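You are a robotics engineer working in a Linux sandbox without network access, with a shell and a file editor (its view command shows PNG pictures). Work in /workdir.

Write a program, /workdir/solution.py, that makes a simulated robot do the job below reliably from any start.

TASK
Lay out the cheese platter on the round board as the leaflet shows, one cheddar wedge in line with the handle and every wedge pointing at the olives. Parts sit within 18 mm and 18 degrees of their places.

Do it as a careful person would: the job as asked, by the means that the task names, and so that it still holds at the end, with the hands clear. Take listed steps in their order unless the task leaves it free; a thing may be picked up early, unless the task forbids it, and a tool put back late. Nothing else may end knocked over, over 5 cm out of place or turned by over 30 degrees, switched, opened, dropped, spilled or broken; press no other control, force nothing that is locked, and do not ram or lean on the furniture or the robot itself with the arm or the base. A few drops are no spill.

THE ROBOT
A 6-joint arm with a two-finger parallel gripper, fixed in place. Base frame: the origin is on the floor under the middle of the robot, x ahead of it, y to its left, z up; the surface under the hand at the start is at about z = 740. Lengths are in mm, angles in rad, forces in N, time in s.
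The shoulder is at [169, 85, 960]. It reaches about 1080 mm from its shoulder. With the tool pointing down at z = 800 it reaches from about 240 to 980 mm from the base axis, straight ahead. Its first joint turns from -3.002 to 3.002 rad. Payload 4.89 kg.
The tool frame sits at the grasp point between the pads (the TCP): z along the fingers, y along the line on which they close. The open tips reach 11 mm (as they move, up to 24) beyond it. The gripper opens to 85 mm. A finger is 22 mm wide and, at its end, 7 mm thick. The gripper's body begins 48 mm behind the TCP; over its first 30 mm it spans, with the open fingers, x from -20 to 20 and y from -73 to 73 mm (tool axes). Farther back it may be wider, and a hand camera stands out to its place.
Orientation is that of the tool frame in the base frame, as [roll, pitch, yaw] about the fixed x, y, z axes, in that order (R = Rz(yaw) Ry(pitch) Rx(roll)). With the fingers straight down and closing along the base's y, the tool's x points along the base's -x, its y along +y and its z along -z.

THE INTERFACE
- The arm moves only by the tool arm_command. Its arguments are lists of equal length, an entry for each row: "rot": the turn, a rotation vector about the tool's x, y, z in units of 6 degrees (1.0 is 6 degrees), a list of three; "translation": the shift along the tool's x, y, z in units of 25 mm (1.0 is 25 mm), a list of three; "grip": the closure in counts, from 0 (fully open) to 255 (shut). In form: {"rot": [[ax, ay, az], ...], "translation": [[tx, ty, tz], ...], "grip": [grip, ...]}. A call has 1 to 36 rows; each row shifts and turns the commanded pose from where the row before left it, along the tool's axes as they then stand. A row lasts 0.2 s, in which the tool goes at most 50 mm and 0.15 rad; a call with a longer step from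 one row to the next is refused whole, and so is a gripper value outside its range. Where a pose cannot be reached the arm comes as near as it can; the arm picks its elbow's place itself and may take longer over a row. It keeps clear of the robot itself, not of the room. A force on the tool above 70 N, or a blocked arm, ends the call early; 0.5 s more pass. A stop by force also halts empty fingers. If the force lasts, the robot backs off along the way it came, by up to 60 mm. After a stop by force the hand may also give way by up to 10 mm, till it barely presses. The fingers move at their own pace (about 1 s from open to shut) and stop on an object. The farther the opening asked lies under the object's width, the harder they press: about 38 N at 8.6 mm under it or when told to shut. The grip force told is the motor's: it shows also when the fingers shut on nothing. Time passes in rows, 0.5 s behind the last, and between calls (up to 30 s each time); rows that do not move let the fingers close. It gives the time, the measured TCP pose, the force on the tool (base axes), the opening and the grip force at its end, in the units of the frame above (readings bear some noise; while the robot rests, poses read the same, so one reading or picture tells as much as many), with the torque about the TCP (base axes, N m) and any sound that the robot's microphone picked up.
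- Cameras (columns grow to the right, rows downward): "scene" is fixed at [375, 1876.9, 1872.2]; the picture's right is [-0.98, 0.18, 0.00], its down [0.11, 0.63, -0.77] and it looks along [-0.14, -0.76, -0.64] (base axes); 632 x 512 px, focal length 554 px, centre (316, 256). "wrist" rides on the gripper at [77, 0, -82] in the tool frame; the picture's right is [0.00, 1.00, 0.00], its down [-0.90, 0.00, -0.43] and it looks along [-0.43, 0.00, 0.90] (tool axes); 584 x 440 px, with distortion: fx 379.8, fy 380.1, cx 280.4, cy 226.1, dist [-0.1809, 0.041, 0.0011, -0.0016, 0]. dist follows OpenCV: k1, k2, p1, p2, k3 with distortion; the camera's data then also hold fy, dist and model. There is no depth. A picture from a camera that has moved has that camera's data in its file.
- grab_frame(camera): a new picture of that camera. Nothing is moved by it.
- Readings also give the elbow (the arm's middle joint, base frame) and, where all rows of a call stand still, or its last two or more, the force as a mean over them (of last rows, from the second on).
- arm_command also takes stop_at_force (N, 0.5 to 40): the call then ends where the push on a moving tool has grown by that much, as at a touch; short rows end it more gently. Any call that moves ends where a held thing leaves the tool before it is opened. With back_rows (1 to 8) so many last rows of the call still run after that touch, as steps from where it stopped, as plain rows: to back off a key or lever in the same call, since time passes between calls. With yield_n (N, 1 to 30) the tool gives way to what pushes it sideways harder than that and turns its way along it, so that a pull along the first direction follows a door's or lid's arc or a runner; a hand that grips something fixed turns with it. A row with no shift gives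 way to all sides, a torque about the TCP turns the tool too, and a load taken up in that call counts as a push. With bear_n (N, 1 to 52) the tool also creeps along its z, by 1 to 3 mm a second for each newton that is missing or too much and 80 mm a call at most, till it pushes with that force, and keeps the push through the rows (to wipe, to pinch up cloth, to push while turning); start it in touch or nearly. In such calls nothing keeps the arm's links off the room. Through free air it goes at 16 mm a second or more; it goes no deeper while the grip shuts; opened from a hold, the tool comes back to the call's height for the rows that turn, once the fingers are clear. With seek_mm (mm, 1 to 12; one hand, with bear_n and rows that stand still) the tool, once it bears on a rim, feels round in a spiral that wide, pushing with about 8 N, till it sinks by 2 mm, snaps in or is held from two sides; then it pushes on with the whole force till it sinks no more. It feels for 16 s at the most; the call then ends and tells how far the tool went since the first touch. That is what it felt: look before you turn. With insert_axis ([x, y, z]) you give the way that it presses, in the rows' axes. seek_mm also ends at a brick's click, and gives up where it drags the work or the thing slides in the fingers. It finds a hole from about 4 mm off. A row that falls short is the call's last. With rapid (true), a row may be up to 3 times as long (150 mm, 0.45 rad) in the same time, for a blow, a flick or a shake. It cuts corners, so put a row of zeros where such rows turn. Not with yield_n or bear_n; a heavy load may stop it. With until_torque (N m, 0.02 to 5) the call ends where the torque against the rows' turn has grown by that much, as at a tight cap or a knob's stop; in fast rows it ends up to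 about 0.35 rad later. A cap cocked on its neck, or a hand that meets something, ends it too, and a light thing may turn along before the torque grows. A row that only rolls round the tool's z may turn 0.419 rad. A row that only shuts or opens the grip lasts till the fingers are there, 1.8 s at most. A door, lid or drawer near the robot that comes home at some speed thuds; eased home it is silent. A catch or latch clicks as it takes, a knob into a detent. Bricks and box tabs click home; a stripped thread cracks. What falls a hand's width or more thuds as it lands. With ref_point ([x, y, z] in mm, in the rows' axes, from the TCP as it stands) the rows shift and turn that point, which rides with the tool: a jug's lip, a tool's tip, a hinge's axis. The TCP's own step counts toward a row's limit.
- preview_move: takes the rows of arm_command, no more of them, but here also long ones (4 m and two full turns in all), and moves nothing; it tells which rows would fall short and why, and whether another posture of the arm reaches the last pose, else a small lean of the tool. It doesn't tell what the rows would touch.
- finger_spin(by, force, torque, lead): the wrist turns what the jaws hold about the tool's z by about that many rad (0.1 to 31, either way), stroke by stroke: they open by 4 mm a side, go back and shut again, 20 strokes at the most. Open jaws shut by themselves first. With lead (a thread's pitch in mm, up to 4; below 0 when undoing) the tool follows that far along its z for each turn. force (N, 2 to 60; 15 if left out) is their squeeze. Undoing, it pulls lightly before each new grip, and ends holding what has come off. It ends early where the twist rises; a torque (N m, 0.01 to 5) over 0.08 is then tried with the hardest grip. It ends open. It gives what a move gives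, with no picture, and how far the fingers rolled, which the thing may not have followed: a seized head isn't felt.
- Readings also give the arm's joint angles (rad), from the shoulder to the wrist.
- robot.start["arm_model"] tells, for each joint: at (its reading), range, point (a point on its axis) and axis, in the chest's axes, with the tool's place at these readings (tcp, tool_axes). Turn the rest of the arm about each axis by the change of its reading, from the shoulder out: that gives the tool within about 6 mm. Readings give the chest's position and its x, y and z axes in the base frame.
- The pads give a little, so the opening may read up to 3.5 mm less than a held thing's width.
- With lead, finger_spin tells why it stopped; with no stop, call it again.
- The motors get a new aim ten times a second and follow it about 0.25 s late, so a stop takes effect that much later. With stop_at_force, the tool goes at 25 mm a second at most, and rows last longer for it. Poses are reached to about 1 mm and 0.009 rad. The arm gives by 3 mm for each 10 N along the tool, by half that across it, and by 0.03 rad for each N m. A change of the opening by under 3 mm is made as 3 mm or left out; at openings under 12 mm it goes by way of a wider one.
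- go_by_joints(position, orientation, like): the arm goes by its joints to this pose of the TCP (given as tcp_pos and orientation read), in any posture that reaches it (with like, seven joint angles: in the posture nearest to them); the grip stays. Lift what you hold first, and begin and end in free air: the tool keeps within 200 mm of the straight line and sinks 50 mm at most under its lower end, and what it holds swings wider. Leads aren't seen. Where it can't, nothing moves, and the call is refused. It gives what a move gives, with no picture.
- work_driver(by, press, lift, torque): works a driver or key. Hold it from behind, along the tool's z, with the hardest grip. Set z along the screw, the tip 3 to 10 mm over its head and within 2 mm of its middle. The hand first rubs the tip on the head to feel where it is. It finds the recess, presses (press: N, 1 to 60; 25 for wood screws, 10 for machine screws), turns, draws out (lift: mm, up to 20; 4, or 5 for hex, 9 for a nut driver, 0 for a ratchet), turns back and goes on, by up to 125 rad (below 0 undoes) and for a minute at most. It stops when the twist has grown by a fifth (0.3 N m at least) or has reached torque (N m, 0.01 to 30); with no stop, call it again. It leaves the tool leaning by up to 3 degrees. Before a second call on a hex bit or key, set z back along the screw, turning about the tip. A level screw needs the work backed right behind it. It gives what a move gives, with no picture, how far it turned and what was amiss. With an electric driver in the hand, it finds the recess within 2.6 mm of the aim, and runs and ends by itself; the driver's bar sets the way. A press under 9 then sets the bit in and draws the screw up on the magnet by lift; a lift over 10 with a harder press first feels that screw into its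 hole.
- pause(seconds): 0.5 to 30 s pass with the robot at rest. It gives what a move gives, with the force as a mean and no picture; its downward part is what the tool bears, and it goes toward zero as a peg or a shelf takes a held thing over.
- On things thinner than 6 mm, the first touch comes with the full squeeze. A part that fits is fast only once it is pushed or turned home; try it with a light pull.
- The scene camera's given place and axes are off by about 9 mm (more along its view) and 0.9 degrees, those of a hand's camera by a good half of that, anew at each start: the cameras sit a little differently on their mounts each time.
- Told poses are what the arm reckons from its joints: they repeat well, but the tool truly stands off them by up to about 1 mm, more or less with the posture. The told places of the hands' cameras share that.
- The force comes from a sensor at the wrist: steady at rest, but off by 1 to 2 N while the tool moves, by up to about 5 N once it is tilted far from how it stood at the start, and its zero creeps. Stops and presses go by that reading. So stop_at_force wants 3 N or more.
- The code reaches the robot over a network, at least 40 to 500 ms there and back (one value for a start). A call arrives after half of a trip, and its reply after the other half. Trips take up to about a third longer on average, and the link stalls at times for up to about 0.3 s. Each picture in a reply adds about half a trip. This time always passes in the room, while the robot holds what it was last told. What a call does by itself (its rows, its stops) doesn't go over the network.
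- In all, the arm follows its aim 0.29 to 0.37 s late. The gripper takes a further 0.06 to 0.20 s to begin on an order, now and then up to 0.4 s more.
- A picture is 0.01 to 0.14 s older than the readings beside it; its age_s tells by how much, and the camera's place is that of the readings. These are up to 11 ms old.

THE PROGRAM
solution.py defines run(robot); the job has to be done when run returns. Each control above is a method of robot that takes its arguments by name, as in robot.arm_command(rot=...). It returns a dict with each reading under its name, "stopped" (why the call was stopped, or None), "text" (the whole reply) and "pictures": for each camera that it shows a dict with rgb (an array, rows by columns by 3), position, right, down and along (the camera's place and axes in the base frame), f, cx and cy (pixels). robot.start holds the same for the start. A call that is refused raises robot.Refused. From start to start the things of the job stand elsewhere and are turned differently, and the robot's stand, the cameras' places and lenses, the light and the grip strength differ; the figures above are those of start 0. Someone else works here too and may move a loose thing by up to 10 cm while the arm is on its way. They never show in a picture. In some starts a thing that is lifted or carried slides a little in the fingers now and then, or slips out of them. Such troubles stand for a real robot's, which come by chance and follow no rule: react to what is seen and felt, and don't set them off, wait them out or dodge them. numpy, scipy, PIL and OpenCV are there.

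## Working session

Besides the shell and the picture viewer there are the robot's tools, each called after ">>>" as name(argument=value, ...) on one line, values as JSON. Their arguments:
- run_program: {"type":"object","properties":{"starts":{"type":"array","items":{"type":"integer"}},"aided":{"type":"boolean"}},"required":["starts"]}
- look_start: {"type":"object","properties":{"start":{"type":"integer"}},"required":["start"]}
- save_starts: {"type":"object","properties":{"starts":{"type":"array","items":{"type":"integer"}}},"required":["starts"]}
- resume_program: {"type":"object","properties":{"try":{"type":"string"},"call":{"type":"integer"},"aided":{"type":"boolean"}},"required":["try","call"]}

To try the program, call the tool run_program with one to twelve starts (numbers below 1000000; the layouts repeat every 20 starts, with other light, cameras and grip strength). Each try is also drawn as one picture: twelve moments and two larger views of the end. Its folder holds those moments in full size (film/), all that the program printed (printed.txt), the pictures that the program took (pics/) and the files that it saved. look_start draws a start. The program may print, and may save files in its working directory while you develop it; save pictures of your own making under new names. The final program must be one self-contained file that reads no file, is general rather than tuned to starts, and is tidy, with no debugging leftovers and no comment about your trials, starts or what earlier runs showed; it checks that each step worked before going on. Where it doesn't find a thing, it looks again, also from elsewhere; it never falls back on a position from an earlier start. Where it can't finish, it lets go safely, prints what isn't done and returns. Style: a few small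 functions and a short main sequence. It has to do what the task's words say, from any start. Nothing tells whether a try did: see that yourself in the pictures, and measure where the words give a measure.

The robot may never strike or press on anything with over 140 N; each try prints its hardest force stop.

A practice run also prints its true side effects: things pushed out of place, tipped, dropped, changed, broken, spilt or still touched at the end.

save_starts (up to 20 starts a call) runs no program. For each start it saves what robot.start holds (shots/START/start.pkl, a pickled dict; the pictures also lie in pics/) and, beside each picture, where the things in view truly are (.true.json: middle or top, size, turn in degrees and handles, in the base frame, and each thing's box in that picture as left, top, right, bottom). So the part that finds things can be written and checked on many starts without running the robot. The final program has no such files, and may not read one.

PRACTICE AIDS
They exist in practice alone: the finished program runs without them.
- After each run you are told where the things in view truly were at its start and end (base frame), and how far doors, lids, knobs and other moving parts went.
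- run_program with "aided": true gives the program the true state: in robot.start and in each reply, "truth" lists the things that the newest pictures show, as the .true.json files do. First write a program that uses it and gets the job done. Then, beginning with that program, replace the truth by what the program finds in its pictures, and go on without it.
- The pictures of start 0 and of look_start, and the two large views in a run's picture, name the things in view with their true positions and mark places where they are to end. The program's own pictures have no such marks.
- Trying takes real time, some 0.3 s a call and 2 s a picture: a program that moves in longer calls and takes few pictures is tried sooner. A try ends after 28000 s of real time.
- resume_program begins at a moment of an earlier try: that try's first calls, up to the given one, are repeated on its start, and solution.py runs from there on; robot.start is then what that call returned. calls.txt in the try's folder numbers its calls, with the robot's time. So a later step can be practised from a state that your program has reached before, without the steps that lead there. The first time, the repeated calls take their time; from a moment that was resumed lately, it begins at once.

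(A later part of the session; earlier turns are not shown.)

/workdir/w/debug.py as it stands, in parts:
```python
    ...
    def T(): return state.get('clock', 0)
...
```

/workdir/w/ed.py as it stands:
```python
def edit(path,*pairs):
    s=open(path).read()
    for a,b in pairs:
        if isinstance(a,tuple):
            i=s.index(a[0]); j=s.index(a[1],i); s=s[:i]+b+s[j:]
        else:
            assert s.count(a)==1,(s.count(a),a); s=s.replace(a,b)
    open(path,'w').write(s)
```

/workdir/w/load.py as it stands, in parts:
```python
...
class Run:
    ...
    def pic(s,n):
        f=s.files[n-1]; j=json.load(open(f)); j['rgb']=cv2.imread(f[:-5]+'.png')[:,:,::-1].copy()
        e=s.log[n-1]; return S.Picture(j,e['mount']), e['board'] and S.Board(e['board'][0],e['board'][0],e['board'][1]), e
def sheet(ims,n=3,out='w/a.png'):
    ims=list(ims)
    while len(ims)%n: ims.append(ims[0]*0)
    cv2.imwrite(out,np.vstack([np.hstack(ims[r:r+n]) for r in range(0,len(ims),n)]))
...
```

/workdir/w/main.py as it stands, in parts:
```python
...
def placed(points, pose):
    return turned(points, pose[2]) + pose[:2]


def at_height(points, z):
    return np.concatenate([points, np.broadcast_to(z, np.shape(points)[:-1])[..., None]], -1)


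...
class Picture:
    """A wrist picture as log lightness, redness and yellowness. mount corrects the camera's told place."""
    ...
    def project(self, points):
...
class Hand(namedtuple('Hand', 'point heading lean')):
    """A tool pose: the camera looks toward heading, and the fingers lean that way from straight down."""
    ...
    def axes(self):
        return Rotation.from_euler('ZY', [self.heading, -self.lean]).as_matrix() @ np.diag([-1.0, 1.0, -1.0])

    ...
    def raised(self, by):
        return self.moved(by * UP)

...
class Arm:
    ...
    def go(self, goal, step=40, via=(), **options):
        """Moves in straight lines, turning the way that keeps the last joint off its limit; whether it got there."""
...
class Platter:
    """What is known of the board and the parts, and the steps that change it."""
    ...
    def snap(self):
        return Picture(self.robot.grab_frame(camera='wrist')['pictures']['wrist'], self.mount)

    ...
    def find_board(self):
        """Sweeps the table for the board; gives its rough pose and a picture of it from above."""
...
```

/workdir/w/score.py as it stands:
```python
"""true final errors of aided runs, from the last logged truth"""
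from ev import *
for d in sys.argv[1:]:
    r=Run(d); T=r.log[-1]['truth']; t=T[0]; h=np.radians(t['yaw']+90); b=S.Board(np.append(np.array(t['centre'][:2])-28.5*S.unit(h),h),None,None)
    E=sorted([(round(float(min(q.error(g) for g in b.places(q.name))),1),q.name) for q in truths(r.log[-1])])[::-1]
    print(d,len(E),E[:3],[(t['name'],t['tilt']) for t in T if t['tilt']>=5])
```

>>> run_program(starts=[24,29,31,34,41,42], aided=true)

```text
start 24: the program ran to its end; ended at 608 s after 297 calls; force stops 0; side effects: none; picture: runs/029_start24/film.png
truly, at the start (base frame, mm): round board middle [629.0, -205.0, 748.0], turned -135.0 degrees; small olive bowl middle [460.0, -481.0, 761.0], turned -133.0 degrees; thick cheddar wedge middle [948.0, 51.0, 754.0], turned -41.0 degrees; thick brie wedge middle [874.0, 116.0, 755.0], turned -38.0 degrees; cranberry cheese bar middle [803.0, 178.0, 753.0], turned -126.0 degrees; ham roll middle [353.0, -277.0, 753.0], turned -136.0 degrees; honey pot middle [467.0, -385.0, 758.0], turned -133.0 degrees; salami rose middle [407.0, -328.0, 756.0], turned -133.0 degrees; thick cheddar wedge middle [899.0, -5.0, 754.0], turned -37.0 degrees; thick brie wedge middle [826.0, 60.0, 755.0], turned -41.0 degrees; cranberry cheese bar middle [754.0, 122.0, 753.0], turned -130.0 degrees; ham roll middle [302.0, -331.0, 753.0], turned -133.0 degrees; almond pot middle [407.0, -430.0, 758.0], turned -133.0 degrees; salami rose middle [356.0, -382.0, 756.0], turned -83.0 degrees; thick cheddar wedge middle [851.0, -60.0, 754.0], turned -33.0 degrees; thick brie wedge middle [777.0, 4.0, 755.0], turned -44.0 degrees
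truly, at the end (base frame, mm): round board middle [629.0, -205.0, 748.0], turned -135.0 degrees; small olive bowl middle [610.0, -184.0, 773.0], turned -104.0 degrees; thick cheddar wedge middle [535.0, -205.0, 766.0], turned -166.0 degrees; thick brie wedge middle [555.0, -131.0, 767.0], turned 135.0 degrees; cranberry cheese bar middle [645.0, -49.0, 765.0], turned 76.0 degrees; ham roll middle [510.0, -86.0, 765.0], turned -44.0 degrees; honey pot middle [729.0, -216.0, 770.0], turned -148.0 degrees; salami rose middle [489.0, -153.0, 768.0], turned -89.0 degrees; thick cheddar wedge middle [631.0, -107.0, 766.0], turned 76.0 degrees; thick brie wedge middle [590.0, -258.0, 767.0], turned -106.0 degrees; cranberry cheese bar middle [708.0, -284.0, 765.0], turned -44.0 degrees; ham roll middle [573.0, -321.0, 765.0], turned -104.0 degrees; almond pot middle [577.0, -65.0, 770.0], turned -43.0 degrees; salami rose middle [641.0, -305.0, 768.0], turned -9.0 degrees; thick cheddar wedge middle [664.0, -238.0, 766.0], turned -45.0 degrees; thick brie wedge middle [683.0, -164.0, 767.0], turned 14.0 degrees
The platter is laid out.
 212.4 #30 TRUTH moved thick brie wedge [874.0, 116.0, 755.0] [839.0, 72.0, 755.0] -32.0 0
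 212.4 #30 LOST at hover brie [874.1 117.    5.6]
 218.4 #31 TRUTH moved thick brie wedge [839.0, 72.0, 755.0] [823.0, 53.0, 755.0] -35.0 0
 218.4 #31 CHECK oli1 che3 bri2 hon1 alm1 cra1 ros3 bar3 ham3 worst ('cheddar', 3.8) 4 events
time 607.5 cpu 73 pics 71 worst [('cheddar', 4.3), ('brie', 2.2), ('ham', 2.0)]

start 29: the program ran to its end; ended at 645 s after 290 calls; force stops 0; side effects: none; picture: runs/029_start29/film.png
truly, at the start (base frame, mm): round board middle [629.0, -134.0, 748.0], turned -135.0 degrees; small olive bowl middle [444.0, -400.0, 761.0], turned -130.0 degrees; thick cheddar wedge middle [956.0, 126.0, 754.0], turned -35.0 degrees; thick brie wedge middle [876.0, 183.0, 755.0], turned -32.0 degrees; cranberry cheese bar middle [798.0, 238.0, 753.0], turned -120.0 degrees; ham roll middle [326.0, -202.0, 753.0], turned -133.0 degrees; honey pot middle [445.0, -304.0, 758.0], turned -130.0 degrees; salami rose middle [382.0, -250.0, 756.0], turned -130.0 degrees; thick cheddar wedge middle [913.0, 66.0, 754.0], turned -31.0 degrees; thick brie wedge middle [833.0, 123.0, 755.0], turned -35.0 degrees; cranberry cheese bar middle [755.0, 178.0, 753.0], turned -124.0 degrees; ham roll middle [278.0, -259.0, 753.0], turned -130.0 degrees; almond pot middle [388.0, -353.0, 758.0], turned -130.0 degrees; salami rose middle [334.0, -307.0, 756.0], turned -80.0 degrees; thick cheddar wedge middle [870.0, 6.0, 754.0], turned -27.0 degrees; thick brie wedge middle [790.0, 63.0, 755.0], turned -38.0 degrees
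truly, at the end (base frame, mm): round board middle [629.0, -134.0, 748.0], turned -135.0 degrees; small olive bowl middle [610.0, -113.0, 773.0], turned -101.0 degrees; thick cheddar wedge middle [532.0, -134.0, 766.0], turned -166.0 degrees; thick brie wedge middle [554.0, -58.0, 767.0], turned 136.0 degrees; cranberry cheese bar middle [644.0, 22.0, 765.0], turned -105.0 degrees; ham roll middle [510.0, -15.0, 765.0], turned -45.0 degrees; honey pot middle [729.0, -145.0, 770.0], turned -55.0 degrees; salami rose middle [489.0, -81.0, 768.0], turned -162.0 degrees; thick cheddar wedge middle [629.0, -36.0, 766.0], turned 75.0 degrees; thick brie wedge middle [588.0, -186.0, 767.0], turned -104.0 degrees; cranberry cheese bar middle [473.0, -149.0, 765.0], turned -166.0 degrees; ham roll middle [572.0, -251.0, 765.0], turned -105.0 degrees; almond pot middle [578.0, 7.0, 770.0], turned -41.0 degrees; salami rose middle [641.0, -232.0, 768.0], turned -19.0 degrees; thick cheddar wedge middle [664.0, -168.0, 766.0], turned -45.0 degrees; thick brie wedge middle [683.0, -92.0, 767.0], turned 16.0 degrees
The platter is laid out.
 0 events
time 644.3 cpu 55 pics 68 worst [('cheddar', 3.4), ('ham', 2.5), ('almonds', 2.0)]

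start 31: the program ran to its end; ended at 659 s after 305 calls; force stops 0; side effects: none; picture: runs/029_start31/film.png
truly, at the start (base frame, mm): round board middle [629.0, -275.0, 748.0], turned -135.0 degrees; small olive bowl middle [459.0, -575.0, 761.0], turned -131.0 degrees; thick cheddar wedge middle [959.0, -14.0, 754.0], turned -38.0 degrees; thick brie wedge middle [882.0, 46.0, 755.0], turned -35.0 degrees; cranberry cheese bar middle [808.0, 105.0, 753.0], turned -123.0 degrees; ham roll middle [342.0, -377.0, 753.0], turned -134.0 degrees; honey pot middle [461.0, -479.0, 758.0], turned -131.0 degrees; salami rose middle [398.0, -425.0, 756.0], turned -131.0 degrees; thick cheddar wedge middle [914.0, -73.0, 754.0], turned -34.0 degrees; thick brie wedge middle [837.0, -12.0, 755.0], turned -38.0 degrees; cranberry cheese bar middle [762.0, 47.0, 753.0], turned -127.0 degrees; ham roll middle [294.0, -433.0, 753.0], turned -131.0 degrees; almond pot middle [404.0, -528.0, 758.0], turned -131.0 degrees; salami rose middle [350.0, -481.0, 756.0], turned -81.0 degrees; thick cheddar wedge middle [868.0, -131.0, 754.0], turned -30.0 degrees; thick brie wedge middle [791.0, -70.0, 755.0], turned -41.0 degrees
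truly, at the end (base frame, mm): round board middle [629.0, -275.0, 748.0], turned -135.0 degrees; small olive bowl middle [607.0, -256.0, 773.0], turned -116.0 degrees; thick cheddar wedge middle [532.0, -276.0, 766.0], turned -166.0 degrees; thick brie wedge middle [552.0, -202.0, 767.0], turned 134.0 degrees; cranberry cheese bar middle [707.0, -355.0, 765.0], turned -45.0 degrees; ham roll middle [572.0, -389.0, 765.0], turned -105.0 degrees; honey pot middle [725.0, -287.0, 770.0], turned -55.0 degrees; salami rose middle [487.0, -223.0, 768.0], turned -180.0 degrees; thick cheddar wedge middle [627.0, -180.0, 766.0], turned 76.0 degrees; thick brie wedge middle [588.0, -332.0, 767.0], turned -106.0 degrees; cranberry cheese bar middle [472.0, -292.0, 765.0], turned -165.0 degrees; ham roll middle [742.0, -220.0, 765.0], turned 15.0 degrees; almond pot middle [573.0, -138.0, 770.0], turned -41.0 degrees; salami rose middle [637.0, -376.0, 768.0], turned -10.0 degrees; thick cheddar wedge middle [663.0, -311.0, 766.0], turned -45.0 degrees; thick brie wedge middle [681.0, -236.0, 767.0], turned 14.0 degrees
The platter is laid out.
 613.1 #67 CARRY False [-262.4 -333.6    2.1] 48.8 0.1
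 621.7 #68 CHECK oli1 che3 bri3 hon1 alm1 cra1 ros3 bar3 ham2 worst ('almonds', 4.2) 2 events
time 658.2 cpu 61 pics 72 worst [('almonds', 4.4), ('rose', 4.1), ('cranberries', 3.2)]

start 34: the program ran to its end; ended at 652 s after 302 calls; force stops 0; side effects: none; picture: runs/029_start34/film.png
truly, at the start (base frame, mm): round board middle [489.0, 350.0, 748.0], turned -90.0 degrees; small olive bowl middle [561.0, 8.0, 761.0], turned -95.0 degrees; thick cheddar wedge middle [549.0, 748.0, 754.0], turned 2.0 degrees; thick brie wedge middle [451.0, 745.0, 755.0], turned 5.0 degrees; cranberry cheese bar middle [356.0, 743.0, 753.0], turned -83.0 degrees; ham roll middle [350.0, 100.0, 753.0], turned -98.0 degrees; honey pot middle [506.0, 87.0, 758.0], turned -95.0 degrees; salami rose middle [424.0, 94.0, 756.0], turned -95.0 degrees; thick cheddar wedge middle [550.0, 674.0, 754.0], turned 6.0 degrees; thick brie wedge middle [453.0, 672.0, 755.0], turned 2.0 degrees; cranberry cheese bar middle [358.0, 669.0, 753.0], turned -87.0 degrees; ham roll middle [344.0, 27.0, 753.0], turned -95.0 degrees; almond pot middle [488.0, 14.0, 758.0], turned -95.0 degrees; salami rose middle [417.0, 20.0, 756.0], turned -45.0 degrees; thick cheddar wedge middle [552.0, 600.0, 754.0], turned 10.0 degrees; thick brie wedge middle [454.0, 598.0, 755.0], turned -1.0 degrees
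truly, at the end (base frame, mm): round board middle [490.0, 350.0, 748.0], turned -90.0 degrees; small olive bowl middle [461.0, 350.0, 773.0], turned -49.0 degrees; thick cheddar wedge middle [426.0, 286.0, 766.0], turned -120.0 degrees; thick brie wedge middle [499.0, 287.0, 767.0], turned -60.0 degrees; cranberry cheese bar middle [603.0, 349.0, 765.0], turned 0.0 degrees; ham roll middle [320.0, 351.0, 765.0], turned -180.0 degrees; honey pot middle [568.0, 411.0, 770.0], turned -94.0 degrees; salami rose middle [352.0, 288.0, 768.0], turned -65.0 degrees; thick cheddar wedge middle [425.0, 417.0, 766.0], turned 121.0 degrees; thick brie wedge middle [387.0, 352.0, 767.0], turned 180.0 degrees; cranberry cheese bar middle [391.0, 231.0, 765.0], turned -120.0 degrees; ham roll middle [533.0, 229.0, 765.0], turned -60.0 degrees; almond pot middle [354.0, 411.0, 770.0], turned -5.0 degrees; salami rose middle [569.0, 287.0, 768.0], turned 16.0 degrees; thick cheddar wedge middle [539.0, 350.0, 766.0], turned 0.0 degrees; thick brie wedge middle [499.0, 415.0, 767.0], turned 61.0 degrees
The platter is laid out.
  84.9 #17 TRUTH moved thick cheddar wedge [552.0, 600.0, 754.0] [524.0, 612.0, 754.0] 9.0 0
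  84.9 #17 LOST at hover cheddar [554.1 600.3   0.2]
  88.4 #18 CHECK oli1 che2 bri3 hon1 alm1 cra1 ros3 bar3 ham3 worst ('olives', 0.1) 3 events
time 651.6 cpu 71 pics 74 worst [('cheddar', 5.1), ('brie', 3.6), ('brie', 3.3)]

start 41: the program ran to its end; ended at 621 s after 295 calls; force stops 0; side effects: none; picture: runs/029_start41/film.png
truly, at the start (base frame, mm): round board middle [700.0, -134.0, 748.0], turned -135.0 degrees; small olive bowl middle [534.0, -416.0, 761.0], turned -138.0 degrees; thick cheddar wedge middle [1014.0, 98.0, 754.0], turned -51.0 degrees; thick brie wedge middle [952.0, 174.0, 755.0], turned -48.0 degrees; cranberry cheese bar middle [892.0, 248.0, 753.0], turned -136.0 degrees; ham roll middle [445.0, -204.0, 753.0], turned -141.0 degrees; honey pot middle [549.0, -321.0, 758.0], turned -138.0 degrees; salami rose middle [494.0, -259.0, 756.0], turned -138.0 degrees; thick cheddar wedge middle [956.0, 51.0, 754.0], turned -47.0 degrees; thick brie wedge middle [895.0, 127.0, 755.0], turned -51.0 degrees; cranberry cheese bar middle [835.0, 201.0, 753.0], turned -140.0 degrees; ham roll middle [390.0, -253.0, 753.0], turned -138.0 degrees; almond pot middle [486.0, -361.0, 758.0], turned -138.0 degrees; salami rose middle [439.0, -308.0, 756.0], turned -88.0 degrees; thick cheddar wedge middle [899.0, 5.0, 754.0], turned -43.0 degrees; thick brie wedge middle [837.0, 81.0, 755.0], turned -54.0 degrees
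truly, at the end (base frame, mm): round board middle [700.0, -134.0, 748.0], turned -135.0 degrees; small olive bowl middle [679.0, -114.0, 773.0], turned -109.0 degrees; thick cheddar wedge middle [603.0, -135.0, 766.0], turned -166.0 degrees; thick brie wedge middle [657.0, -189.0, 767.0], turned -106.0 degrees; cranberry cheese bar middle [544.0, -150.0, 765.0], turned -165.0 degrees; ham roll middle [578.0, -15.0, 765.0], turned 135.0 degrees; honey pot middle [799.0, -146.0, 770.0], turned -139.0 degrees; salami rose middle [708.0, -233.0, 768.0], turned -94.0 degrees; thick cheddar wedge middle [698.0, -37.0, 766.0], turned 74.0 degrees; thick brie wedge middle [622.0, -58.0, 767.0], turned 135.0 degrees; cranberry cheese bar middle [778.0, -213.0, 765.0], turned -45.0 degrees; ham roll middle [642.0, -249.0, 765.0], turned -105.0 degrees; almond pot middle [646.0, 5.0, 770.0], turned -49.0 degrees; salami rose middle [558.0, -81.0, 768.0], turned -133.0 degrees; thick cheddar wedge middle [733.0, -170.0, 766.0], turned -44.0 degrees; thick brie wedge middle [752.0, -94.0, 767.0], turned 15.0 degrees
The platter is laid out.
 0 events
time 620.7 cpu 69 pics 70 worst [('ham', 3.4), ('cheddar', 3.3), ('rose', 3.0)]

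start 42: the program ran to its end; ended at 640 s after 291 calls; force stops 0; side effects: none; picture: runs/029_start42/film.png
truly, at the start (base frame, mm): round board middle [700.0, -205.0, 748.0], turned -135.0 degrees; small olive bowl middle [518.0, -484.0, 761.0], turned -134.0 degrees; thick cheddar wedge middle [1027.0, 24.0, 754.0], turned -50.0 degrees; thick brie wedge middle [965.0, 100.0, 755.0], turned -47.0 degrees; cranberry cheese bar middle [904.0, 173.0, 753.0], turned -135.0 degrees; ham roll middle [413.0, -279.0, 753.0], turned -137.0 degrees; honey pot middle [525.0, -389.0, 758.0], turned -134.0 degrees; salami rose middle [466.0, -331.0, 756.0], turned -134.0 degrees; thick cheddar wedge middle [971.0, -23.0, 754.0], turned -46.0 degrees; thick brie wedge middle [908.0, 52.0, 755.0], turned -50.0 degrees; cranberry cheese bar middle [847.0, 125.0, 753.0], turned -139.0 degrees; ham roll middle [361.0, -332.0, 753.0], turned -134.0 degrees; almond pot middle [465.0, -433.0, 758.0], turned -134.0 degrees; salami rose middle [414.0, -384.0, 756.0], turned -84.0 degrees; thick cheddar wedge middle [914.0, -70.0, 754.0], turned -42.0 degrees; thick brie wedge middle [851.0, 5.0, 755.0], turned -53.0 degrees
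truly, at the end (base frame, mm): round board middle [700.0, -205.0, 748.0], turned -135.0 degrees; small olive bowl middle [679.0, -185.0, 773.0], turned -105.0 degrees; thick cheddar wedge middle [600.0, -205.0, 766.0], turned -164.0 degrees; thick brie wedge middle [657.0, -260.0, 767.0], turned -105.0 degrees; cranberry cheese bar middle [543.0, -220.0, 765.0], turned -165.0 degrees; ham roll middle [580.0, -85.0, 765.0], turned -45.0 degrees; honey pot middle [798.0, -216.0, 770.0], turned -60.0 degrees; salami rose middle [558.0, -152.0, 768.0], turned -180.0 degrees; thick cheddar wedge middle [699.0, -107.0, 766.0], turned 75.0 degrees; thick brie wedge middle [621.0, -129.0, 767.0], turned 135.0 degrees; cranberry cheese bar middle [713.0, -51.0, 765.0], turned 75.0 degrees; ham roll middle [641.0, -320.0, 765.0], turned -105.0 degrees; almond pot middle [646.0, -64.0, 770.0], turned -58.0 degrees; salami rose middle [709.0, -304.0, 768.0], turned -24.0 degrees; thick cheddar wedge middle [733.0, -240.0, 766.0], turned -45.0 degrees; thick brie wedge middle [753.0, -164.0, 767.0], turned 14.0 degrees
The platter is laid out.
 0 events
time 639.2 cpu 68 pics 68 worst [('cheddar', 4.8), ('cheddar', 3.6), ('brie', 3.2)]
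```

```bash
cd /workdir; export OMP_NUM_THREADS=1 OPENBLAS_NUM_THREADS=1; python w/score.py runs/029_*; time python w/ev.py 4 runs/029_* runs/028_start40 runs/028_start23
```

```text
runs/029_start24 15 [(4.1, 'cheddar'), (1.6, 'brie'), (1.5, 'cheddar')] []
runs/029_start29 15 [(3.5, 'cheddar'), (2.5, 'cheddar'), (2.4, 'brie')] []
runs/029_start31 15 [(4.8, 'almonds'), (4.2, 'rose'), (3.6, 'honey')] []
runs/029_start34 15 [(4.0, 'cheddar'), (3.8, 'brie'), (3.2, 'brie')] []
runs/029_start41 15 [(4.0, 'rose'), (3.7, 'brie'), (3.0, 'cheddar')] []
runs/029_start42 15 [(5.5, 'cheddar'), (4.6, 'brie'), (3.6, 'cheddar')] []
olives  surv n 34 ok1.00 str1.00 fit [0.61 0.61 0.63] err [0.8 1.5] 0.0 -0.13..-0.10 0.59..0.69 0.18..0.31 0.31..0.42 1.00..1.21 0.61..0.66
olives  appr n 16 ok1.00 str1.00 fit [0.56 0.56 0.58] err [0.8 1.5] 0.0 -0.13..-0.09 0.51..0.68 0.34..0.50 0.49..0.64 0.96..1.15 0.56..0.61
cheddar surv n106 ok1.00 str1.00 fit [0.59 0.61 0.67] err [0.8 2.4] 0.0 -0.04..0.25 0.13..0.77 0.00..0.01 0.02..0.05 0.29..1.00 0.59..0.78
cheddar appr n 52 ok1.00 str1.00 fit [0.61 0.62 0.67] err [0.8 1.7] 0.0 0.08..0.31 0.24..0.75 0.00..0.01 0.03..0.13 0.54..1.13 0.61..0.71
brie    surv n101 ok0.98 str0.96 fit [0.41 0.52 0.6 ] err [0.8 3.2] 0.0 -0.33..-0.24 -0.29..-0.19 0.00..0.01 0.00..0.02 0.01..0.32 0.41..0.71
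brie    appr n 50 ok1.00 str1.00 fit [0.53 0.56 0.59] err [0.8 2.1] 2.0 -0.26..-0.22 -0.22..-0.16 0.00..0.01 0.01..0.02 0.05..0.12 0.53..0.62
honey   surv n 24 ok1.00 str1.00 fit [0.63 0.63 0.66] err [1.1 1.7] 0.0 0.22..0.30 0.62..1.00 0.01..0.03 0.08..0.20 0.53..1.11 0.63..0.69
honey   appr n 12 ok1.00 str1.00 fit [0.55 0.56 0.6 ] err [1.1 2.1] 0.0 0.14..0.29 0.28..1.33 0.02..0.03 0.20..0.62 0.71..1.03 0.55..0.65
almonds surv n 37 ok1.00 str1.00 fit [0.6  0.62 0.64] err [0.8 2.1] 0.0 0.18..0.25 0.25..0.33 0.08..0.19 0.11..0.18 0.60..1.42 0.60..0.67
almonds appr n 12 ok1.00 str1.00 fit [0.57 0.57 0.59] err [1.1 2.1] 0.0 0.19..0.23 0.25..0.34 0.14..0.19 0.14..0.17 0.98..1.17 0.57..0.61
cranber surv n 18 ok1.00 str1.00 fit [0.58 0.58 0.65] err [0.  1.7] 0.0 0.22..0.34 -0.27..-0.24 0.16..0.35 0.10..0.16 0.88..1.43 0.58..0.68
cranber appr n 12 ok1.00 str1.00 fit [0.55 0.55 0.58] err [0.  1.1] 0.0 0.25..0.34 -0.27..-0.21 0.45..0.55 0.14..0.16 0.93..1.25 0.55..0.62
rose    surv n 76 ok1.00 str1.00 fit [0.65 0.68 0.72] err [0.8 2.1] 0.0 0.36..0.66 -0.14..0.00 0.09..0.50 0.18..0.44 0.34..1.02 0.65..0.80
rose    appr n 24 ok1.00 str1.00 fit [0.69 0.7  0.72] err [1.5 1.7] 0.0 0.53..0.69 -0.13..-0.02 0.43..0.72 0.24..0.34 0.86..1.02 0.69..0.75
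bar     surv n 51 ok1.00 str1.00 fit [0.55 0.56 0.62] err [0.8 1.7] 2.0 -0.33..-0.16 -0.09..0.05 0.01..0.01 0.02..0.05 0.07..0.33 0.55..0.70
bar     appr n 24 ok1.00 str1.00 fit [0.57 0.58 0.6 ] err [0.8 1.5] 0.0 -0.18..-0.13 0.01..0.09 0.01..0.02 0.02..0.04 0.26..0.34 0.57..0.63
ham     surv n 35 ok1.00 str1.00 fit [0.54 0.55 0.64] err [1.7 4.4] 3.0 0.33..0.48 -0.17..-0.13 0.01..0.03 0.06..0.14 0.35..0.81 0.54..0.67
ham     appr n 24 ok1.00 str1.00 fit [0.59 0.6  0.63] err [1.1 1.7] 2.0 0.31..0.43 -0.17..-0.14 0.03..0.04 0.13..0.26 0.63..0.78 0.59..0.66
real	0m23.696s
user	0m43.831s
sys	0m1.425s
```

View /workdir/runs/029_start42/film.png

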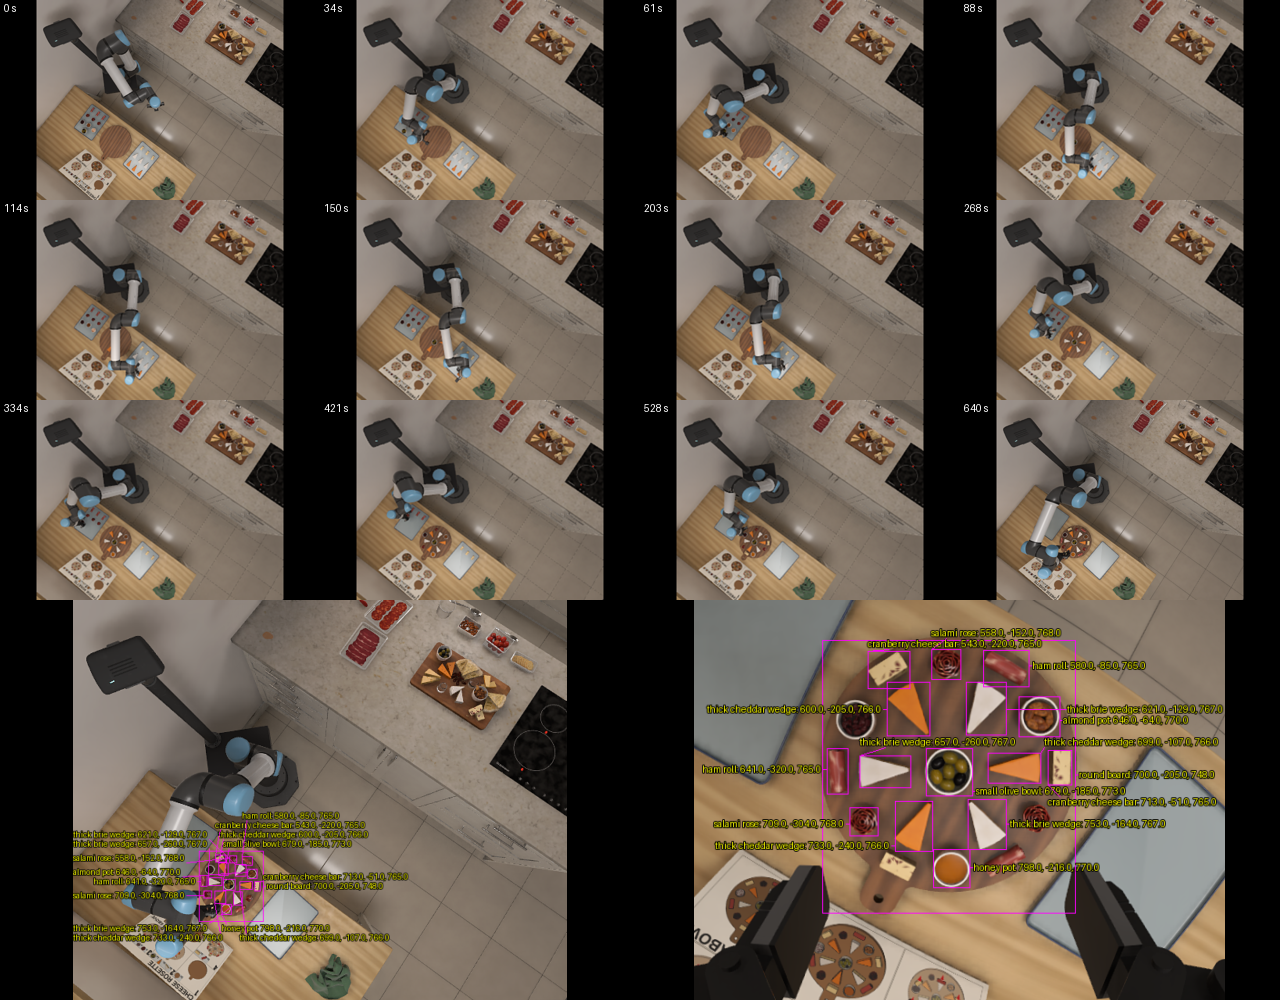

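```bash
cd /workdir; export OMP_NUM_THREADS=1 OPENBLAS_NUM_THREADS=1; python - <<'E'
import sys; sys.path.insert(0,'w')
from load import *
ims=[]
for d in ['029_start24','029_start34','029_start41','029_start31']:
    r=Run('runs/'+d); T=r.log[-1]; bp=T['board'][0]
    c=S.at_height(S.placed(np.array([340.,0]),bp),790.)
    sc=[]
    for n in range(1,len(r.log)+1):
        f=r.files[n-1]; j=json.load(open(f)); j['rgb']=np.zeros((4,4,3),np.uint8); p=S.Picture(j,r.log[n-1]['mount'])
        uv=p.project(c); z=(c-p.place)@p.axes[2]
        if z>150: sc.append((np.hypot(uv[0]-292,uv[1]-170),n))
    n=min(sc)[1]; print(d,sorted(sc)[:3]); ims.append(r.pic(n)[0].shot['rgb'][:,:,::-1])
sheet(ims,2)
E
ls -la w/*.png pics | head -30
```

```text
029_start24 [(np.float64(228.98880422611398), 1), (np.float64(283.34495286366104), 4), (np.float64(284.83310842199853), 3)]
029_start34 [(np.float64(170.42006758362055), 2), (np.float64(275.79547206827823), 5), (np.float64(291.6552701535798), 4)]
029_start41 [(np.float64(224.5750245849456), 1), (np.float64(274.3740807546546), 4), (np.float64(286.2281101783616), 3)]
029_start31 [(np.float64(255.59058495541905), 1), (np.float64(285.04473664621173), 3), (np.float64(291.28555520194743), 4)]
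-rw-r--r-- 1 agent agent 4382065 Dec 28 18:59 w/S.png
-rw-r--r-- 1 agent agent 3582144 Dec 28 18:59 w/W.png
-rw-r--r-- 1 agent agent 1494491 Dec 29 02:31 w/a.png
-rw-r--r-- 1 agent agent  966477 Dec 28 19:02 w/b.png

pics:
total 8
drwxr-xr-x 2 agent agent 4096 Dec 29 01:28 .
drwxr-xr-x 7 agent agent 4096 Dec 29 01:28 ..
```

View /workdir/w/a.png

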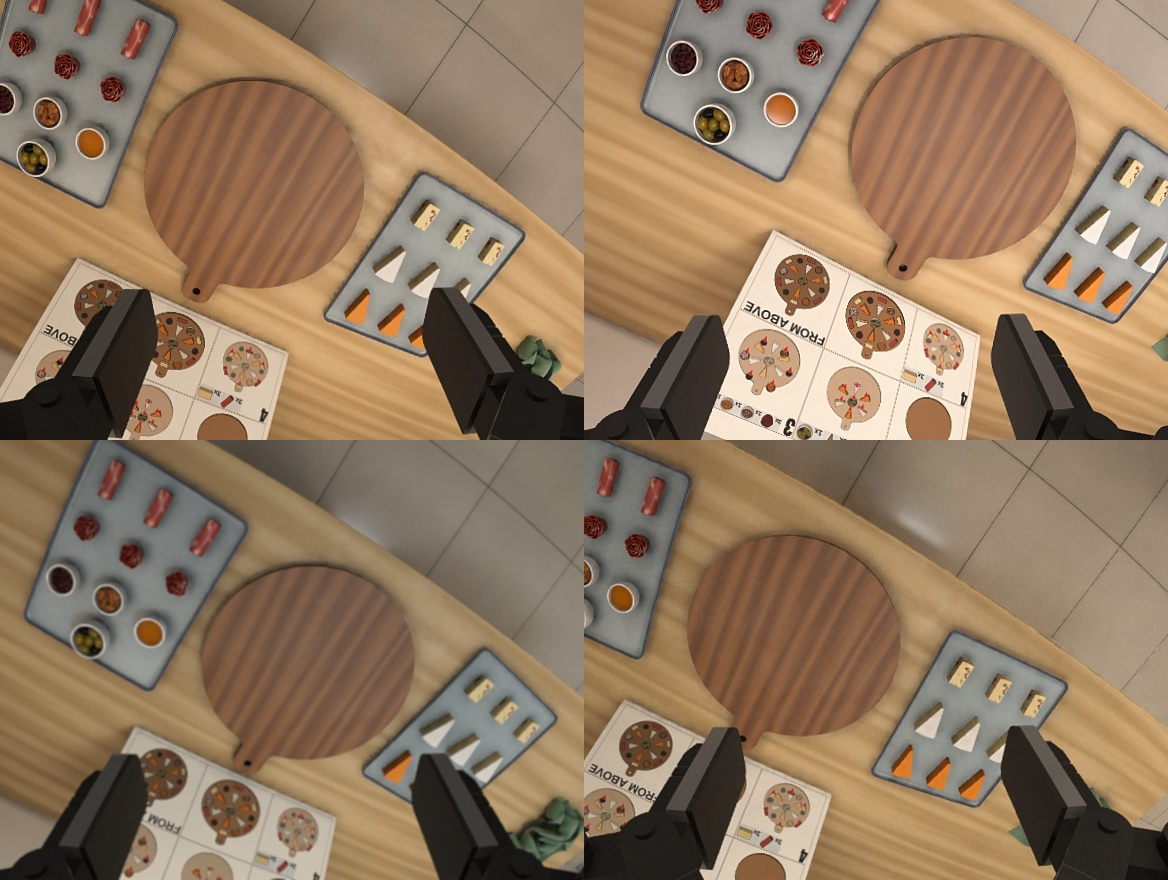

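```bash
cd /workdir; export OMP_NUM_THREADS=1 OPENBLAS_NUM_THREADS=1; cat w/e2.py | head -50; python - <<'E'
import pickle; print(pickle.load(open('w/plane.pkl','rb')))
E
```

```text
from ed import edit
edit('w/main.py',
(("    face: tuple = None ","def tipped_wedge"),'''    face: tuple = None              # the outline of that face, if it is not level
    slant: float = 0.0              # how steeply it then rises along x
    belly: tuple = ()               # depths under the face, with the share of its size there, that show beside it

    def on_face(self, spots, depth=0.0):
        """Points of the face's plane, or so deep under it, as points in space from its middle."""
        return at_height(spots, -depth) @ Rotation.from_rotvec([0, self.slant, 0]).as_matrix()


def tipped_pot(diameter, height):
    belly = [(height * depth, np.sqrt(1 - 0.64 * depth ** 2)) for depth in (0.25, 0.5, 0.75, 1)]
    return Shape(disc(diameter, -9), 2 * np.pi, height + 20, height, {0: 0, 180: 0}, disc(diameter), -1.0, belly)


'''),
(("def outline_fit(","def scan("),'''def contours(part, eye):
    """Points and normals of the edges that a part shows to the eye, in the level plane through its face's middle."""
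    def silhouette(points):
        level, rise = turned(points[:, :2], part.pose[2]), points[:, 2:]
        return outline(cv2.convexHull(np.float32(level + (level - eye[:2]) * rise / (eye[2] - rise)))[:, 0])

    shape = part.shape
    spots, normals = shape.face or shape.outline
    bodies = [np.vstack([shape.on_face(share * spots, depth) for depth, share in [(0, 1), *shape.belly]])]
    if part.name in POTS:
        bodies.append(shape.on_face(spots - 3.2 * normals))
    return np.hstack([silhouette(body) for body in bodies])


def outline_fit(field, step, points, normals):
    """For each cell, how well the edges follow those contours set there."""
    half = int(np.hypot(*points.T).max() / step) + 2
    columns, rows = np.maximum(1 - abs(np.arange(-half, half + 1) - points.T[..., None] / step), 0)
    doubled = unit(2 * np.arctan2(normals[:, 1], normals[:, 0])) / len(points)
    return sum(cv2.filter2D(field[..., i], -1, rows.T * doubled[:, i] @ columns) for i in (0, 1))


'''),
('''    fits = np.array([outline_fit(replace(guess, pose=guess.pose + turn * UP), field, step, eye) for turn in turns])
''','''    fits = np.array([outline_fit(field, step, *contours(replace(guess, pose=guess.pose + turn * UP), eye))
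                     for turn in turns])
'''))
(array([1096.01100752, -324.24314709, 1033.84008729]), array([-0.62081672, -0.78395574,  0.        ]), array([-0.39354993,  0.31165328, -0.86486455]), array([-0.67801553,  0.53692237,  0.50200529]))
```

```bash
cd /workdir; cat > w/look.py <<'E'


def run(robot):
    p = Platter(robot); arm = p.arm
    arm.go(arm.hand.raised(max(1150 - arm.hand.point[2], 0)))
    pose, _ = p.find_board()
    arm.go(Hand(np.append(placed(np.array([70., -40]), pose), 930), pose[2], np.radians(28)))
    cv2.imwrite('leaf.png', p.snap().shot['rgb'][::-1, ::-1, ::-1])
E
cat w/main.py w/look.py > solution.py; tail -8 solution.py
```

```text
def run(robot):
    p = Platter(robot); arm = p.arm
    arm.go(arm.hand.raised(max(1150 - arm.hand.point[2], 0)))
    pose, _ = p.find_board()
    arm.go(Hand(np.append(placed(np.array([70., -40]), pose), 930), pose[2], np.radians(28)))
    cv2.imwrite('leaf.png', p.snap().shot['rgb'][::-1, ::-1, ::-1])
```

>>> run_program(starts=[5,7,12,15,16,18], aided=true)

```text
start 5: the program ran to its end; ended at 9 s after 7 calls; force stops 0; side effects: none; picture: runs/030_start5/film.png
truly, at the start (base frame, mm): round board middle [664.0, -240.0, 748.0], turned -135.0 degrees; small olive bowl middle [484.0, -521.0, 761.0], turned -136.0 degrees; thick cheddar wedge middle [991.0, -13.0, 754.0], turned -54.0 degrees; thick brie wedge middle [933.0, 67.0, 755.0], turned -51.0 degrees; cranberry cheese bar middle [878.0, 144.0, 753.0], turned -139.0 degrees; ham roll middle [384.0, -313.0, 753.0], turned -139.0 degrees; honey pot middle [494.0, -425.0, 758.0], turned -136.0 degrees; salami rose middle [436.0, -366.0, 756.0], turned -136.0 degrees; thick cheddar wedge middle [931.0, -56.0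, 754.0], turned -50.0 degrees; thick brie wedge middle [873.0, 24.0, 755.0], turned -54.0 degrees; cranberry cheese bar middle [818.0, 101.0, 753.0], turned -143.0 degrees; ham roll middle [331.0, -365.0, 753.0], turned -136.0 degrees; almond pot middle [433.0, -469.0, 758.0], turned -136.0 degrees; salami rose middle [383.0, -418.0, 756.0], turned -86.0 degrees; thick cheddar wedge middle [871.0, -99.0, 754.0], turned -46.0 degrees; thick brie wedge middle [813.0, -20.0, 755.0], turned -57.0 degrees
truly, at the end (base frame, mm): round board middle [664.0, -240.0, 748.0], turned -135.0 degrees; small olive bowl middle [484.0, -521.0, 761.0], turned -136.0 degrees; thick cheddar wedge middle [991.0, -13.0, 754.0], turned -54.0 degrees; thick brie wedge middle [933.0, 67.0, 755.0], turned -51.0 degrees; cranberry cheese bar middle [878.0, 144.0, 753.0], turned -139.0 degrees; ham roll middle [384.0, -313.0, 753.0], turned -139.0 degrees; honey pot middle [494.0, -425.0, 758.0], turned -136.0 degrees; salami rose middle [436.0, -366.0, 756.0], turned -136.0 degrees; thick cheddar wedge middle [931.0, -56.0, 754.0], turned -50.0 degrees; thick brie wedge middle [873.0, 24.0, 755.0], turned -54.0 degrees; cranberry cheese bar middle [818.0, 101.0, 753.0], turned -143.0 degrees; ham roll middle [331.0, -365.0, 753.0], turned -136.0 degrees; almond pot middle [433.0, -469.0, 758.0], turned -136.0 degrees; salami rose middle [383.0, -418.0, 756.0], turned -86.0 degrees; thick cheddar wedge middle [871.0, -99.0, 754.0], turned -46.0 degrees; thick brie wedge middle [813.0, -20.0, 755.0], turned -57.0 degrees

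start 7: the program ran to its end; ended at 10 s after 7 calls; force stops 0; side effects: none; picture: runs/030_start7/film.png
truly, at the start (base frame, mm): round board middle [664.0, -169.0, 748.0], turned -135.0 degrees; small olive bowl middle [487.0, -462.0, 761.0], turned -135.0 degrees; thick cheddar wedge middle [993.0, 69.0, 754.0], turned -51.0 degrees; thick brie wedge middle [931.0, 144.0, 755.0], turned -48.0 degrees; cranberry cheese bar middle [871.0, 218.0, 753.0], turned -136.0 degrees; ham roll middle [387.0, -255.0, 753.0], turned -138.0 degrees; honey pot middle [497.0, -367.0, 758.0], turned -135.0 degrees; salami rose middle [439.0, -307.0, 756.0], turned -135.0 degrees; thick cheddar wedge middle [936.0, 22.0, 754.0], turned -47.0 degrees; thick brie wedge middle [874.0, 98.0, 755.0], turned -51.0 degrees; cranberry cheese bar middle [814.0, 171.0, 753.0], turned -140.0 degrees; ham roll middle [334.0, -307.0, 753.0], turned -135.0 degrees; almond pot middle [436.0, -410.0, 758.0], turned -135.0 degrees; salami rose middle [386.0, -359.0, 756.0], turned -85.0 degrees; thick cheddar wedge middle [879.0, -25.0, 754.0], turned -43.0 degrees; thick brie wedge middle [817.0, 51.0, 755.0], turned -54.0 degrees
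truly, at the end (base frame, mm): round board middle [664.0, -169.0, 748.0], turned -135.0 degrees; small olive bowl middle [487.0, -462.0, 761.0], turned -135.0 degrees; thick cheddar wedge middle [993.0, 69.0, 754.0], turned -51.0 degrees; thick brie wedge middle [931.0, 144.0, 755.0], turned -48.0 degrees; cranberry cheese bar middle [871.0, 218.0, 753.0], turned -136.0 degrees; ham roll middle [387.0, -255.0, 753.0], turned -138.0 degrees; honey pot middle [497.0, -367.0, 758.0], turned -135.0 degrees; salami rose middle [439.0, -307.0, 756.0], turned -135.0 degrees; thick cheddar wedge middle [936.0, 22.0, 754.0], turned -47.0 degrees; thick brie wedge middle [874.0, 98.0, 755.0], turned -51.0 degrees; cranberry cheese bar middle [814.0, 171.0, 753.0], turned -140.0 degrees; ham roll middle [334.0, -307.0, 753.0], turned -135.0 degrees; almond pot middle [436.0, -410.0, 758.0], turned -135.0 degrees; salami rose middle [386.0, -359.0, 756.0], turned -85.0 degrees; thick cheddar wedge middle [879.0, -25.0, 754.0], turned -43.0 degrees; thick brie wedge middle [817.0, 51.0, 755.0], turned -54.0 degrees

start 12: the program ran to its end; ended at 11 s after 7 calls; force stops 0; side effects: none; picture: runs/030_start12/film.png
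truly, at the start (base frame, mm): round board middle [700.0, -134.0, 748.0], turned -135.0 degrees; small olive bowl middle [507.0, -411.0, 761.0], turned -137.0 degrees; thick cheddar wedge middle [1038.0, 128.0, 754.0], turned -39.0 degrees; thick brie wedge middle [962.0, 190.0, 755.0], turned -36.0 degrees; cranberry cheese bar middle [888.0, 249.0, 753.0], turned -124.0 degrees; ham roll middle [414.0, -201.0, 753.0], turned -140.0 degrees; honey pot middle [520.0, -316.0, 758.0], turned -137.0 degrees; salami rose middle [464.0, -255.0, 756.0], turned -137.0 degrees; thick cheddar wedge middle [992.0, 71.0, 754.0], turned -35.0 degrees; thick brie wedge middle [915.0, 132.0, 755.0], turned -39.0 degrees; cranberry cheese bar middle [841.0, 192.0, 753.0], turned -128.0 degrees; ham roll middle [360.0, -251.0, 753.0], turned -137.0 degrees; almond pot middle [458.0, -357.0, 758.0], turned -137.0 degrees; salami rose middle [410.0, -305.0, 756.0], turned -87.0 degrees; thick cheddar wedge middle [945.0, 13.0, 754.0], turned -31.0 degrees; thick brie wedge middle [869.0, 74.0, 755.0], turned -42.0 degrees
truly, at the end (base frame, mm): round board middle [700.0, -134.0, 748.0], turned -135.0 degrees; small olive bowl middle [507.0, -411.0, 761.0], turned -137.0 degrees; thick cheddar wedge middle [1038.0, 128.0, 754.0], turned -39.0 degrees; thick brie wedge middle [962.0, 190.0, 755.0], turned -36.0 degrees; cranberry cheese bar middle [888.0, 249.0, 753.0], turned -124.0 degrees; ham roll middle [414.0, -201.0, 753.0], turned -140.0 degrees; thick cheddar wedge middle [992.0, 71.0, 754.0], turned -35.0 degrees; thick brie wedge middle [915.0, 132.0, 755.0], turned -39.0 degrees; cranberry cheese bar middle [841.0, 192.0, 753.0], turned -128.0 degrees; almond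 pot middle [458.0, -357.0, 758.0], turned -137.0 degrees; thick cheddar wedge middle [945.0, 13.0, 754.0], turned -31.0 degrees; thick brie wedge middle [869.0, 74.0, 755.0], turned -42.0 degrees; cranberry cheese bar middle [795.0, 134.0, 753.0], turned -132.0 degrees; cranberry pot middle [411.0, -416.0, 758.0], turned -137.0 degrees; salami rose middle [355.0, -355.0, 756.0], turned -37.0 degrees; cheese rosette leaflet middle [929.0, -339.0, 873.0], turned -136.0 degrees

start 15: the program ran to its end; ended at 11 s after 7 calls; force stops 0; side effects: none; picture: runs/030_start15/film.png
truly, at the start (base frame, mm): round board middle [664.0, -169.0, 748.0], turned -135.0 degrees; small olive bowl middle [464.0, -469.0, 761.0], turned -143.0 degrees; thick cheddar wedge middle [986.0, 67.0, 754.0], turned -48.0 degrees; thick brie wedge middle [921.0, 140.0, 755.0], turned -45.0 degrees; cranberry cheese bar middle [858.0, 211.0, 753.0], turned -133.0 degrees; ham roll middle [393.0, -250.0, 753.0], turned -146.0 degrees; honey pot middle [487.0, -376.0, 758.0], turned -143.0 degrees; salami rose middle [437.0, -310.0, 756.0], turned -143.0 degrees; thick cheddar wedge middle [931.0, 18.0, 754.0], turned -44.0 degrees; thick brie wedge middle [866.0, 91.0, 755.0], turned -48.0 degrees; cranberry cheese bar middle [803.0, 162.0, 753.0], turned -137.0 degrees; ham roll middle [334.0, -294.0, 753.0], turned -143.0 degrees; almond pot middle [420.0, -411.0, 758.0], turned -143.0 degrees; salami rose middle [378.0, -354.0, 756.0], turned -93.0 degrees; thick cheddar wedge middle [875.0, -32.0, 754.0], turned -40.0 degrees; thick brie wedge middle [810.0, 42.0, 755.0], turned -51.0 degrees
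truly, at the end (base frame, mm): round board middle [664.0, -169.0, 748.0], turned -135.0 degrees; small olive bowl middle [464.0, -469.0, 761.0], turned -143.0 degrees; thick cheddar wedge middle [986.0, 67.0, 754.0], turned -48.0 degrees; thick brie wedge middle [921.0, 140.0, 755.0], turned -45.0 degrees; cranberry cheese bar middle [858.0, 211.0, 753.0], turned -133.0 degrees; ham roll middle [393.0, -250.0, 753.0], turned -146.0 degrees; honey pot middle [487.0, -376.0, 758.0], turned -143.0 degrees; salami rose middle [437.0, -310.0, 756.0], turned -143.0 degrees; thick cheddar wedge middle [931.0, 18.0, 754.0], turned -44.0 degrees; thick brie wedge middle [866.0, 91.0, 755.0], turned -48.0 degrees; cranberry cheese bar middle [803.0, 162.0, 753.0], turned -137.0 degrees; ham roll middle [334.0, -294.0, 753.0], turned -143.0 degrees; almond pot middle [420.0, -411.0, 758.0], turned -143.0 degrees; salami rose middle [378.0, -354.0, 756.0], turned -93.0 degrees; thick cheddar wedge middle [875.0, -32.0, 754.0], turned -40.0 degrees; thick brie wedge middle [810.0, 42.0, 755.0], turned -51.0 degrees

start 16: the program ran to its end; ended at 8 s after 7 calls; force stops 0; side effects: none; picture: runs/030_start16/film.png
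truly, at the start (base frame, mm): round board middle [594.0, -240.0, 748.0], turned -135.0 degrees; small olive bowl middle [399.0, -532.0, 761.0], turned -142.0 degrees; thick cheddar wedge middle [903.0, -1.0, 754.0], turned -43.0 degrees; thick brie wedge middle [831.0, 65.0, 755.0], turned -40.0 degrees; cranberry cheese bar middle [761.0, 130.0, 753.0], turned -128.0 degrees; ham roll middle [322.0, -315.0, 753.0], turned -145.0 degrees; honey pot middle [420.0, -438.0, 758.0], turned -142.0 degrees; salami rose middle [368.0, -373.0, 756.0], turned -142.0 degrees; thick cheddar wedge middle [853.0, -55.0, 754.0], turned -39.0 degrees; thick brie wedge middle [781.0, 11.0, 755.0], turned -43.0 degrees; cranberry cheese bar middle [711.0, 75.0, 753.0], turned -132.0 degrees; ham roll middle [264.0, -361.0, 753.0], turned -142.0 degrees; almond pot middle [354.0, -475.0, 758.0], turned -142.0 degrees; salami rose middle [310.0, -419.0, 756.0], turned -92.0 degrees; thick cheddar wedge middle [803.0, -110.0, 754.0], turned -35.0 degrees; thick brie wedge middle [731.0, -44.0, 755.0], turned -46.0 degrees
truly, at the end (base frame, mm): round board middle [594.0, -240.0, 748.0], turned -135.0 degrees; small olive bowl middle [399.0, -532.0, 761.0], turned -142.0 degrees; thick cheddar wedge middle [903.0, -1.0, 754.0], turned -43.0 degrees; thick brie wedge middle [831.0, 65.0, 755.0], turned -40.0 degrees; cranberry cheese bar middle [761.0, 130.0, 753.0], turned -128.0 degrees; ham roll middle [322.0, -315.0, 753.0], turned -145.0 degrees; honey pot middle [420.0, -438.0, 758.0], turned -142.0 degrees; salami rose middle [368.0, -373.0, 756.0], turned -142.0 degrees; thick cheddar wedge middle [853.0, -55.0, 754.0], turned -39.0 degrees; thick brie wedge middle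 [781.0, 11.0, 755.0], turned -43.0 degrees; cranberry cheese bar middle [711.0, 75.0, 753.0], turned -132.0 degrees; ham roll middle [264.0, -361.0, 753.0], turned -142.0 degrees; almond pot middle [354.0, -475.0, 758.0], turned -142.0 degrees; salami rose middle [310.0, -419.0, 756.0], turned -92.0 degrees; thick cheddar wedge middle [803.0, -110.0, 754.0], turned -35.0 degrees; thick brie wedge middle [731.0, -44.0, 755.0], turned -46.0 degrees

start 18: the program ran to its end; ended at 9 s after 7 calls; force stops 0; side effects: none; picture: runs/030_start18/film.png
truly, at the start (base frame, mm): round board middle [700.0, -134.0, 748.0], turned -135.0 degrees; small olive bowl middle [510.0, -429.0, 761.0], turned -140.0 degrees; thick cheddar wedge middle [1012.0, 95.0, 754.0], turned -48.0 degrees; thick brie wedge middle [947.0, 169.0, 755.0], turned -45.0 degrees; cranberry cheese bar middle [884.0, 240.0, 753.0], turned -133.0 degrees; ham roll middle [429.0, -214.0, 753.0], turned -143.0 degrees; honey pot middle [529.0, -335.0, 758.0], turned -140.0 degrees; salami rose middle [476.0, -271.0, 756.0], turned -140.0 degrees; thick cheddar wedge middle [957.0, 46.0, 754.0], turned -44.0 degrees; thick brie wedge middle [892.0, 120.0, 755.0], turned -48.0 degrees; cranberry cheese bar middle [829.0, 191.0, 753.0], turned -137.0 degrees; ham roll middle [372.0, -261.0, 753.0], turned -140.0 degrees; almond pot middle [464.0, -373.0, 758.0], turned -140.0 degrees; salami rose middle [419.0, -318.0, 756.0], turned -90.0 degrees; thick cheddar wedge middle [901.0, -3.0, 754.0], turned -40.0 degrees; thick brie wedge middle [836.0, 70.0, 755.0], turned -51.0 degrees
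truly, at the end (base frame, mm): round board middle [700.0, -134.0, 748.0], turned -135.0 degrees; small olive bowl middle [510.0, -429.0, 761.0], turned -140.0 degrees; thick cheddar wedge middle [1012.0, 95.0, 754.0], turned -48.0 degrees; thick brie wedge middle [947.0, 169.0, 755.0], turned -45.0 degrees; cranberry cheese bar middle [884.0, 240.0, 753.0], turned -133.0 degrees; ham roll middle [429.0, -214.0, 753.0], turned -143.0 degrees; honey pot middle [529.0, -335.0, 758.0], turned -140.0 degrees; salami rose middle [476.0, -271.0, 756.0], turned -140.0 degrees; thick cheddar wedge middle [957.0, 46.0, 754.0], turned -44.0 degrees; thick brie wedge middle [892.0, 120.0, 755.0], turned -48.0 degrees; cranberry cheese bar middle [829.0, 191.0, 753.0], turned -137.0 degrees; ham roll middle [372.0, -261.0, 753.0], turned -140.0 degrees; almond pot middle [464.0, -373.0, 758.0], turned -140.0 degrees; salami rose middle [419.0, -318.0, 756.0], turned -90.0 degrees; thick cheddar wedge middle [901.0, -3.0, 754.0], turned -40.0 degrees; thick brie wedge middle [836.0, 70.0, 755.0], turned -51.0 degrees
```

```bash
cd /workdir; export OMP_NUM_THREADS=1 OPENBLAS_NUM_THREADS=1; cp w/main.py solution.py; python - <<'E'
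import sys; sys.path.insert(0,'w')
from load import *
sheet([cv2.imread(f) for f in sorted(glob.glob('runs/030_*/leaf.png'))],3)
E
```

```text
(no output)
```

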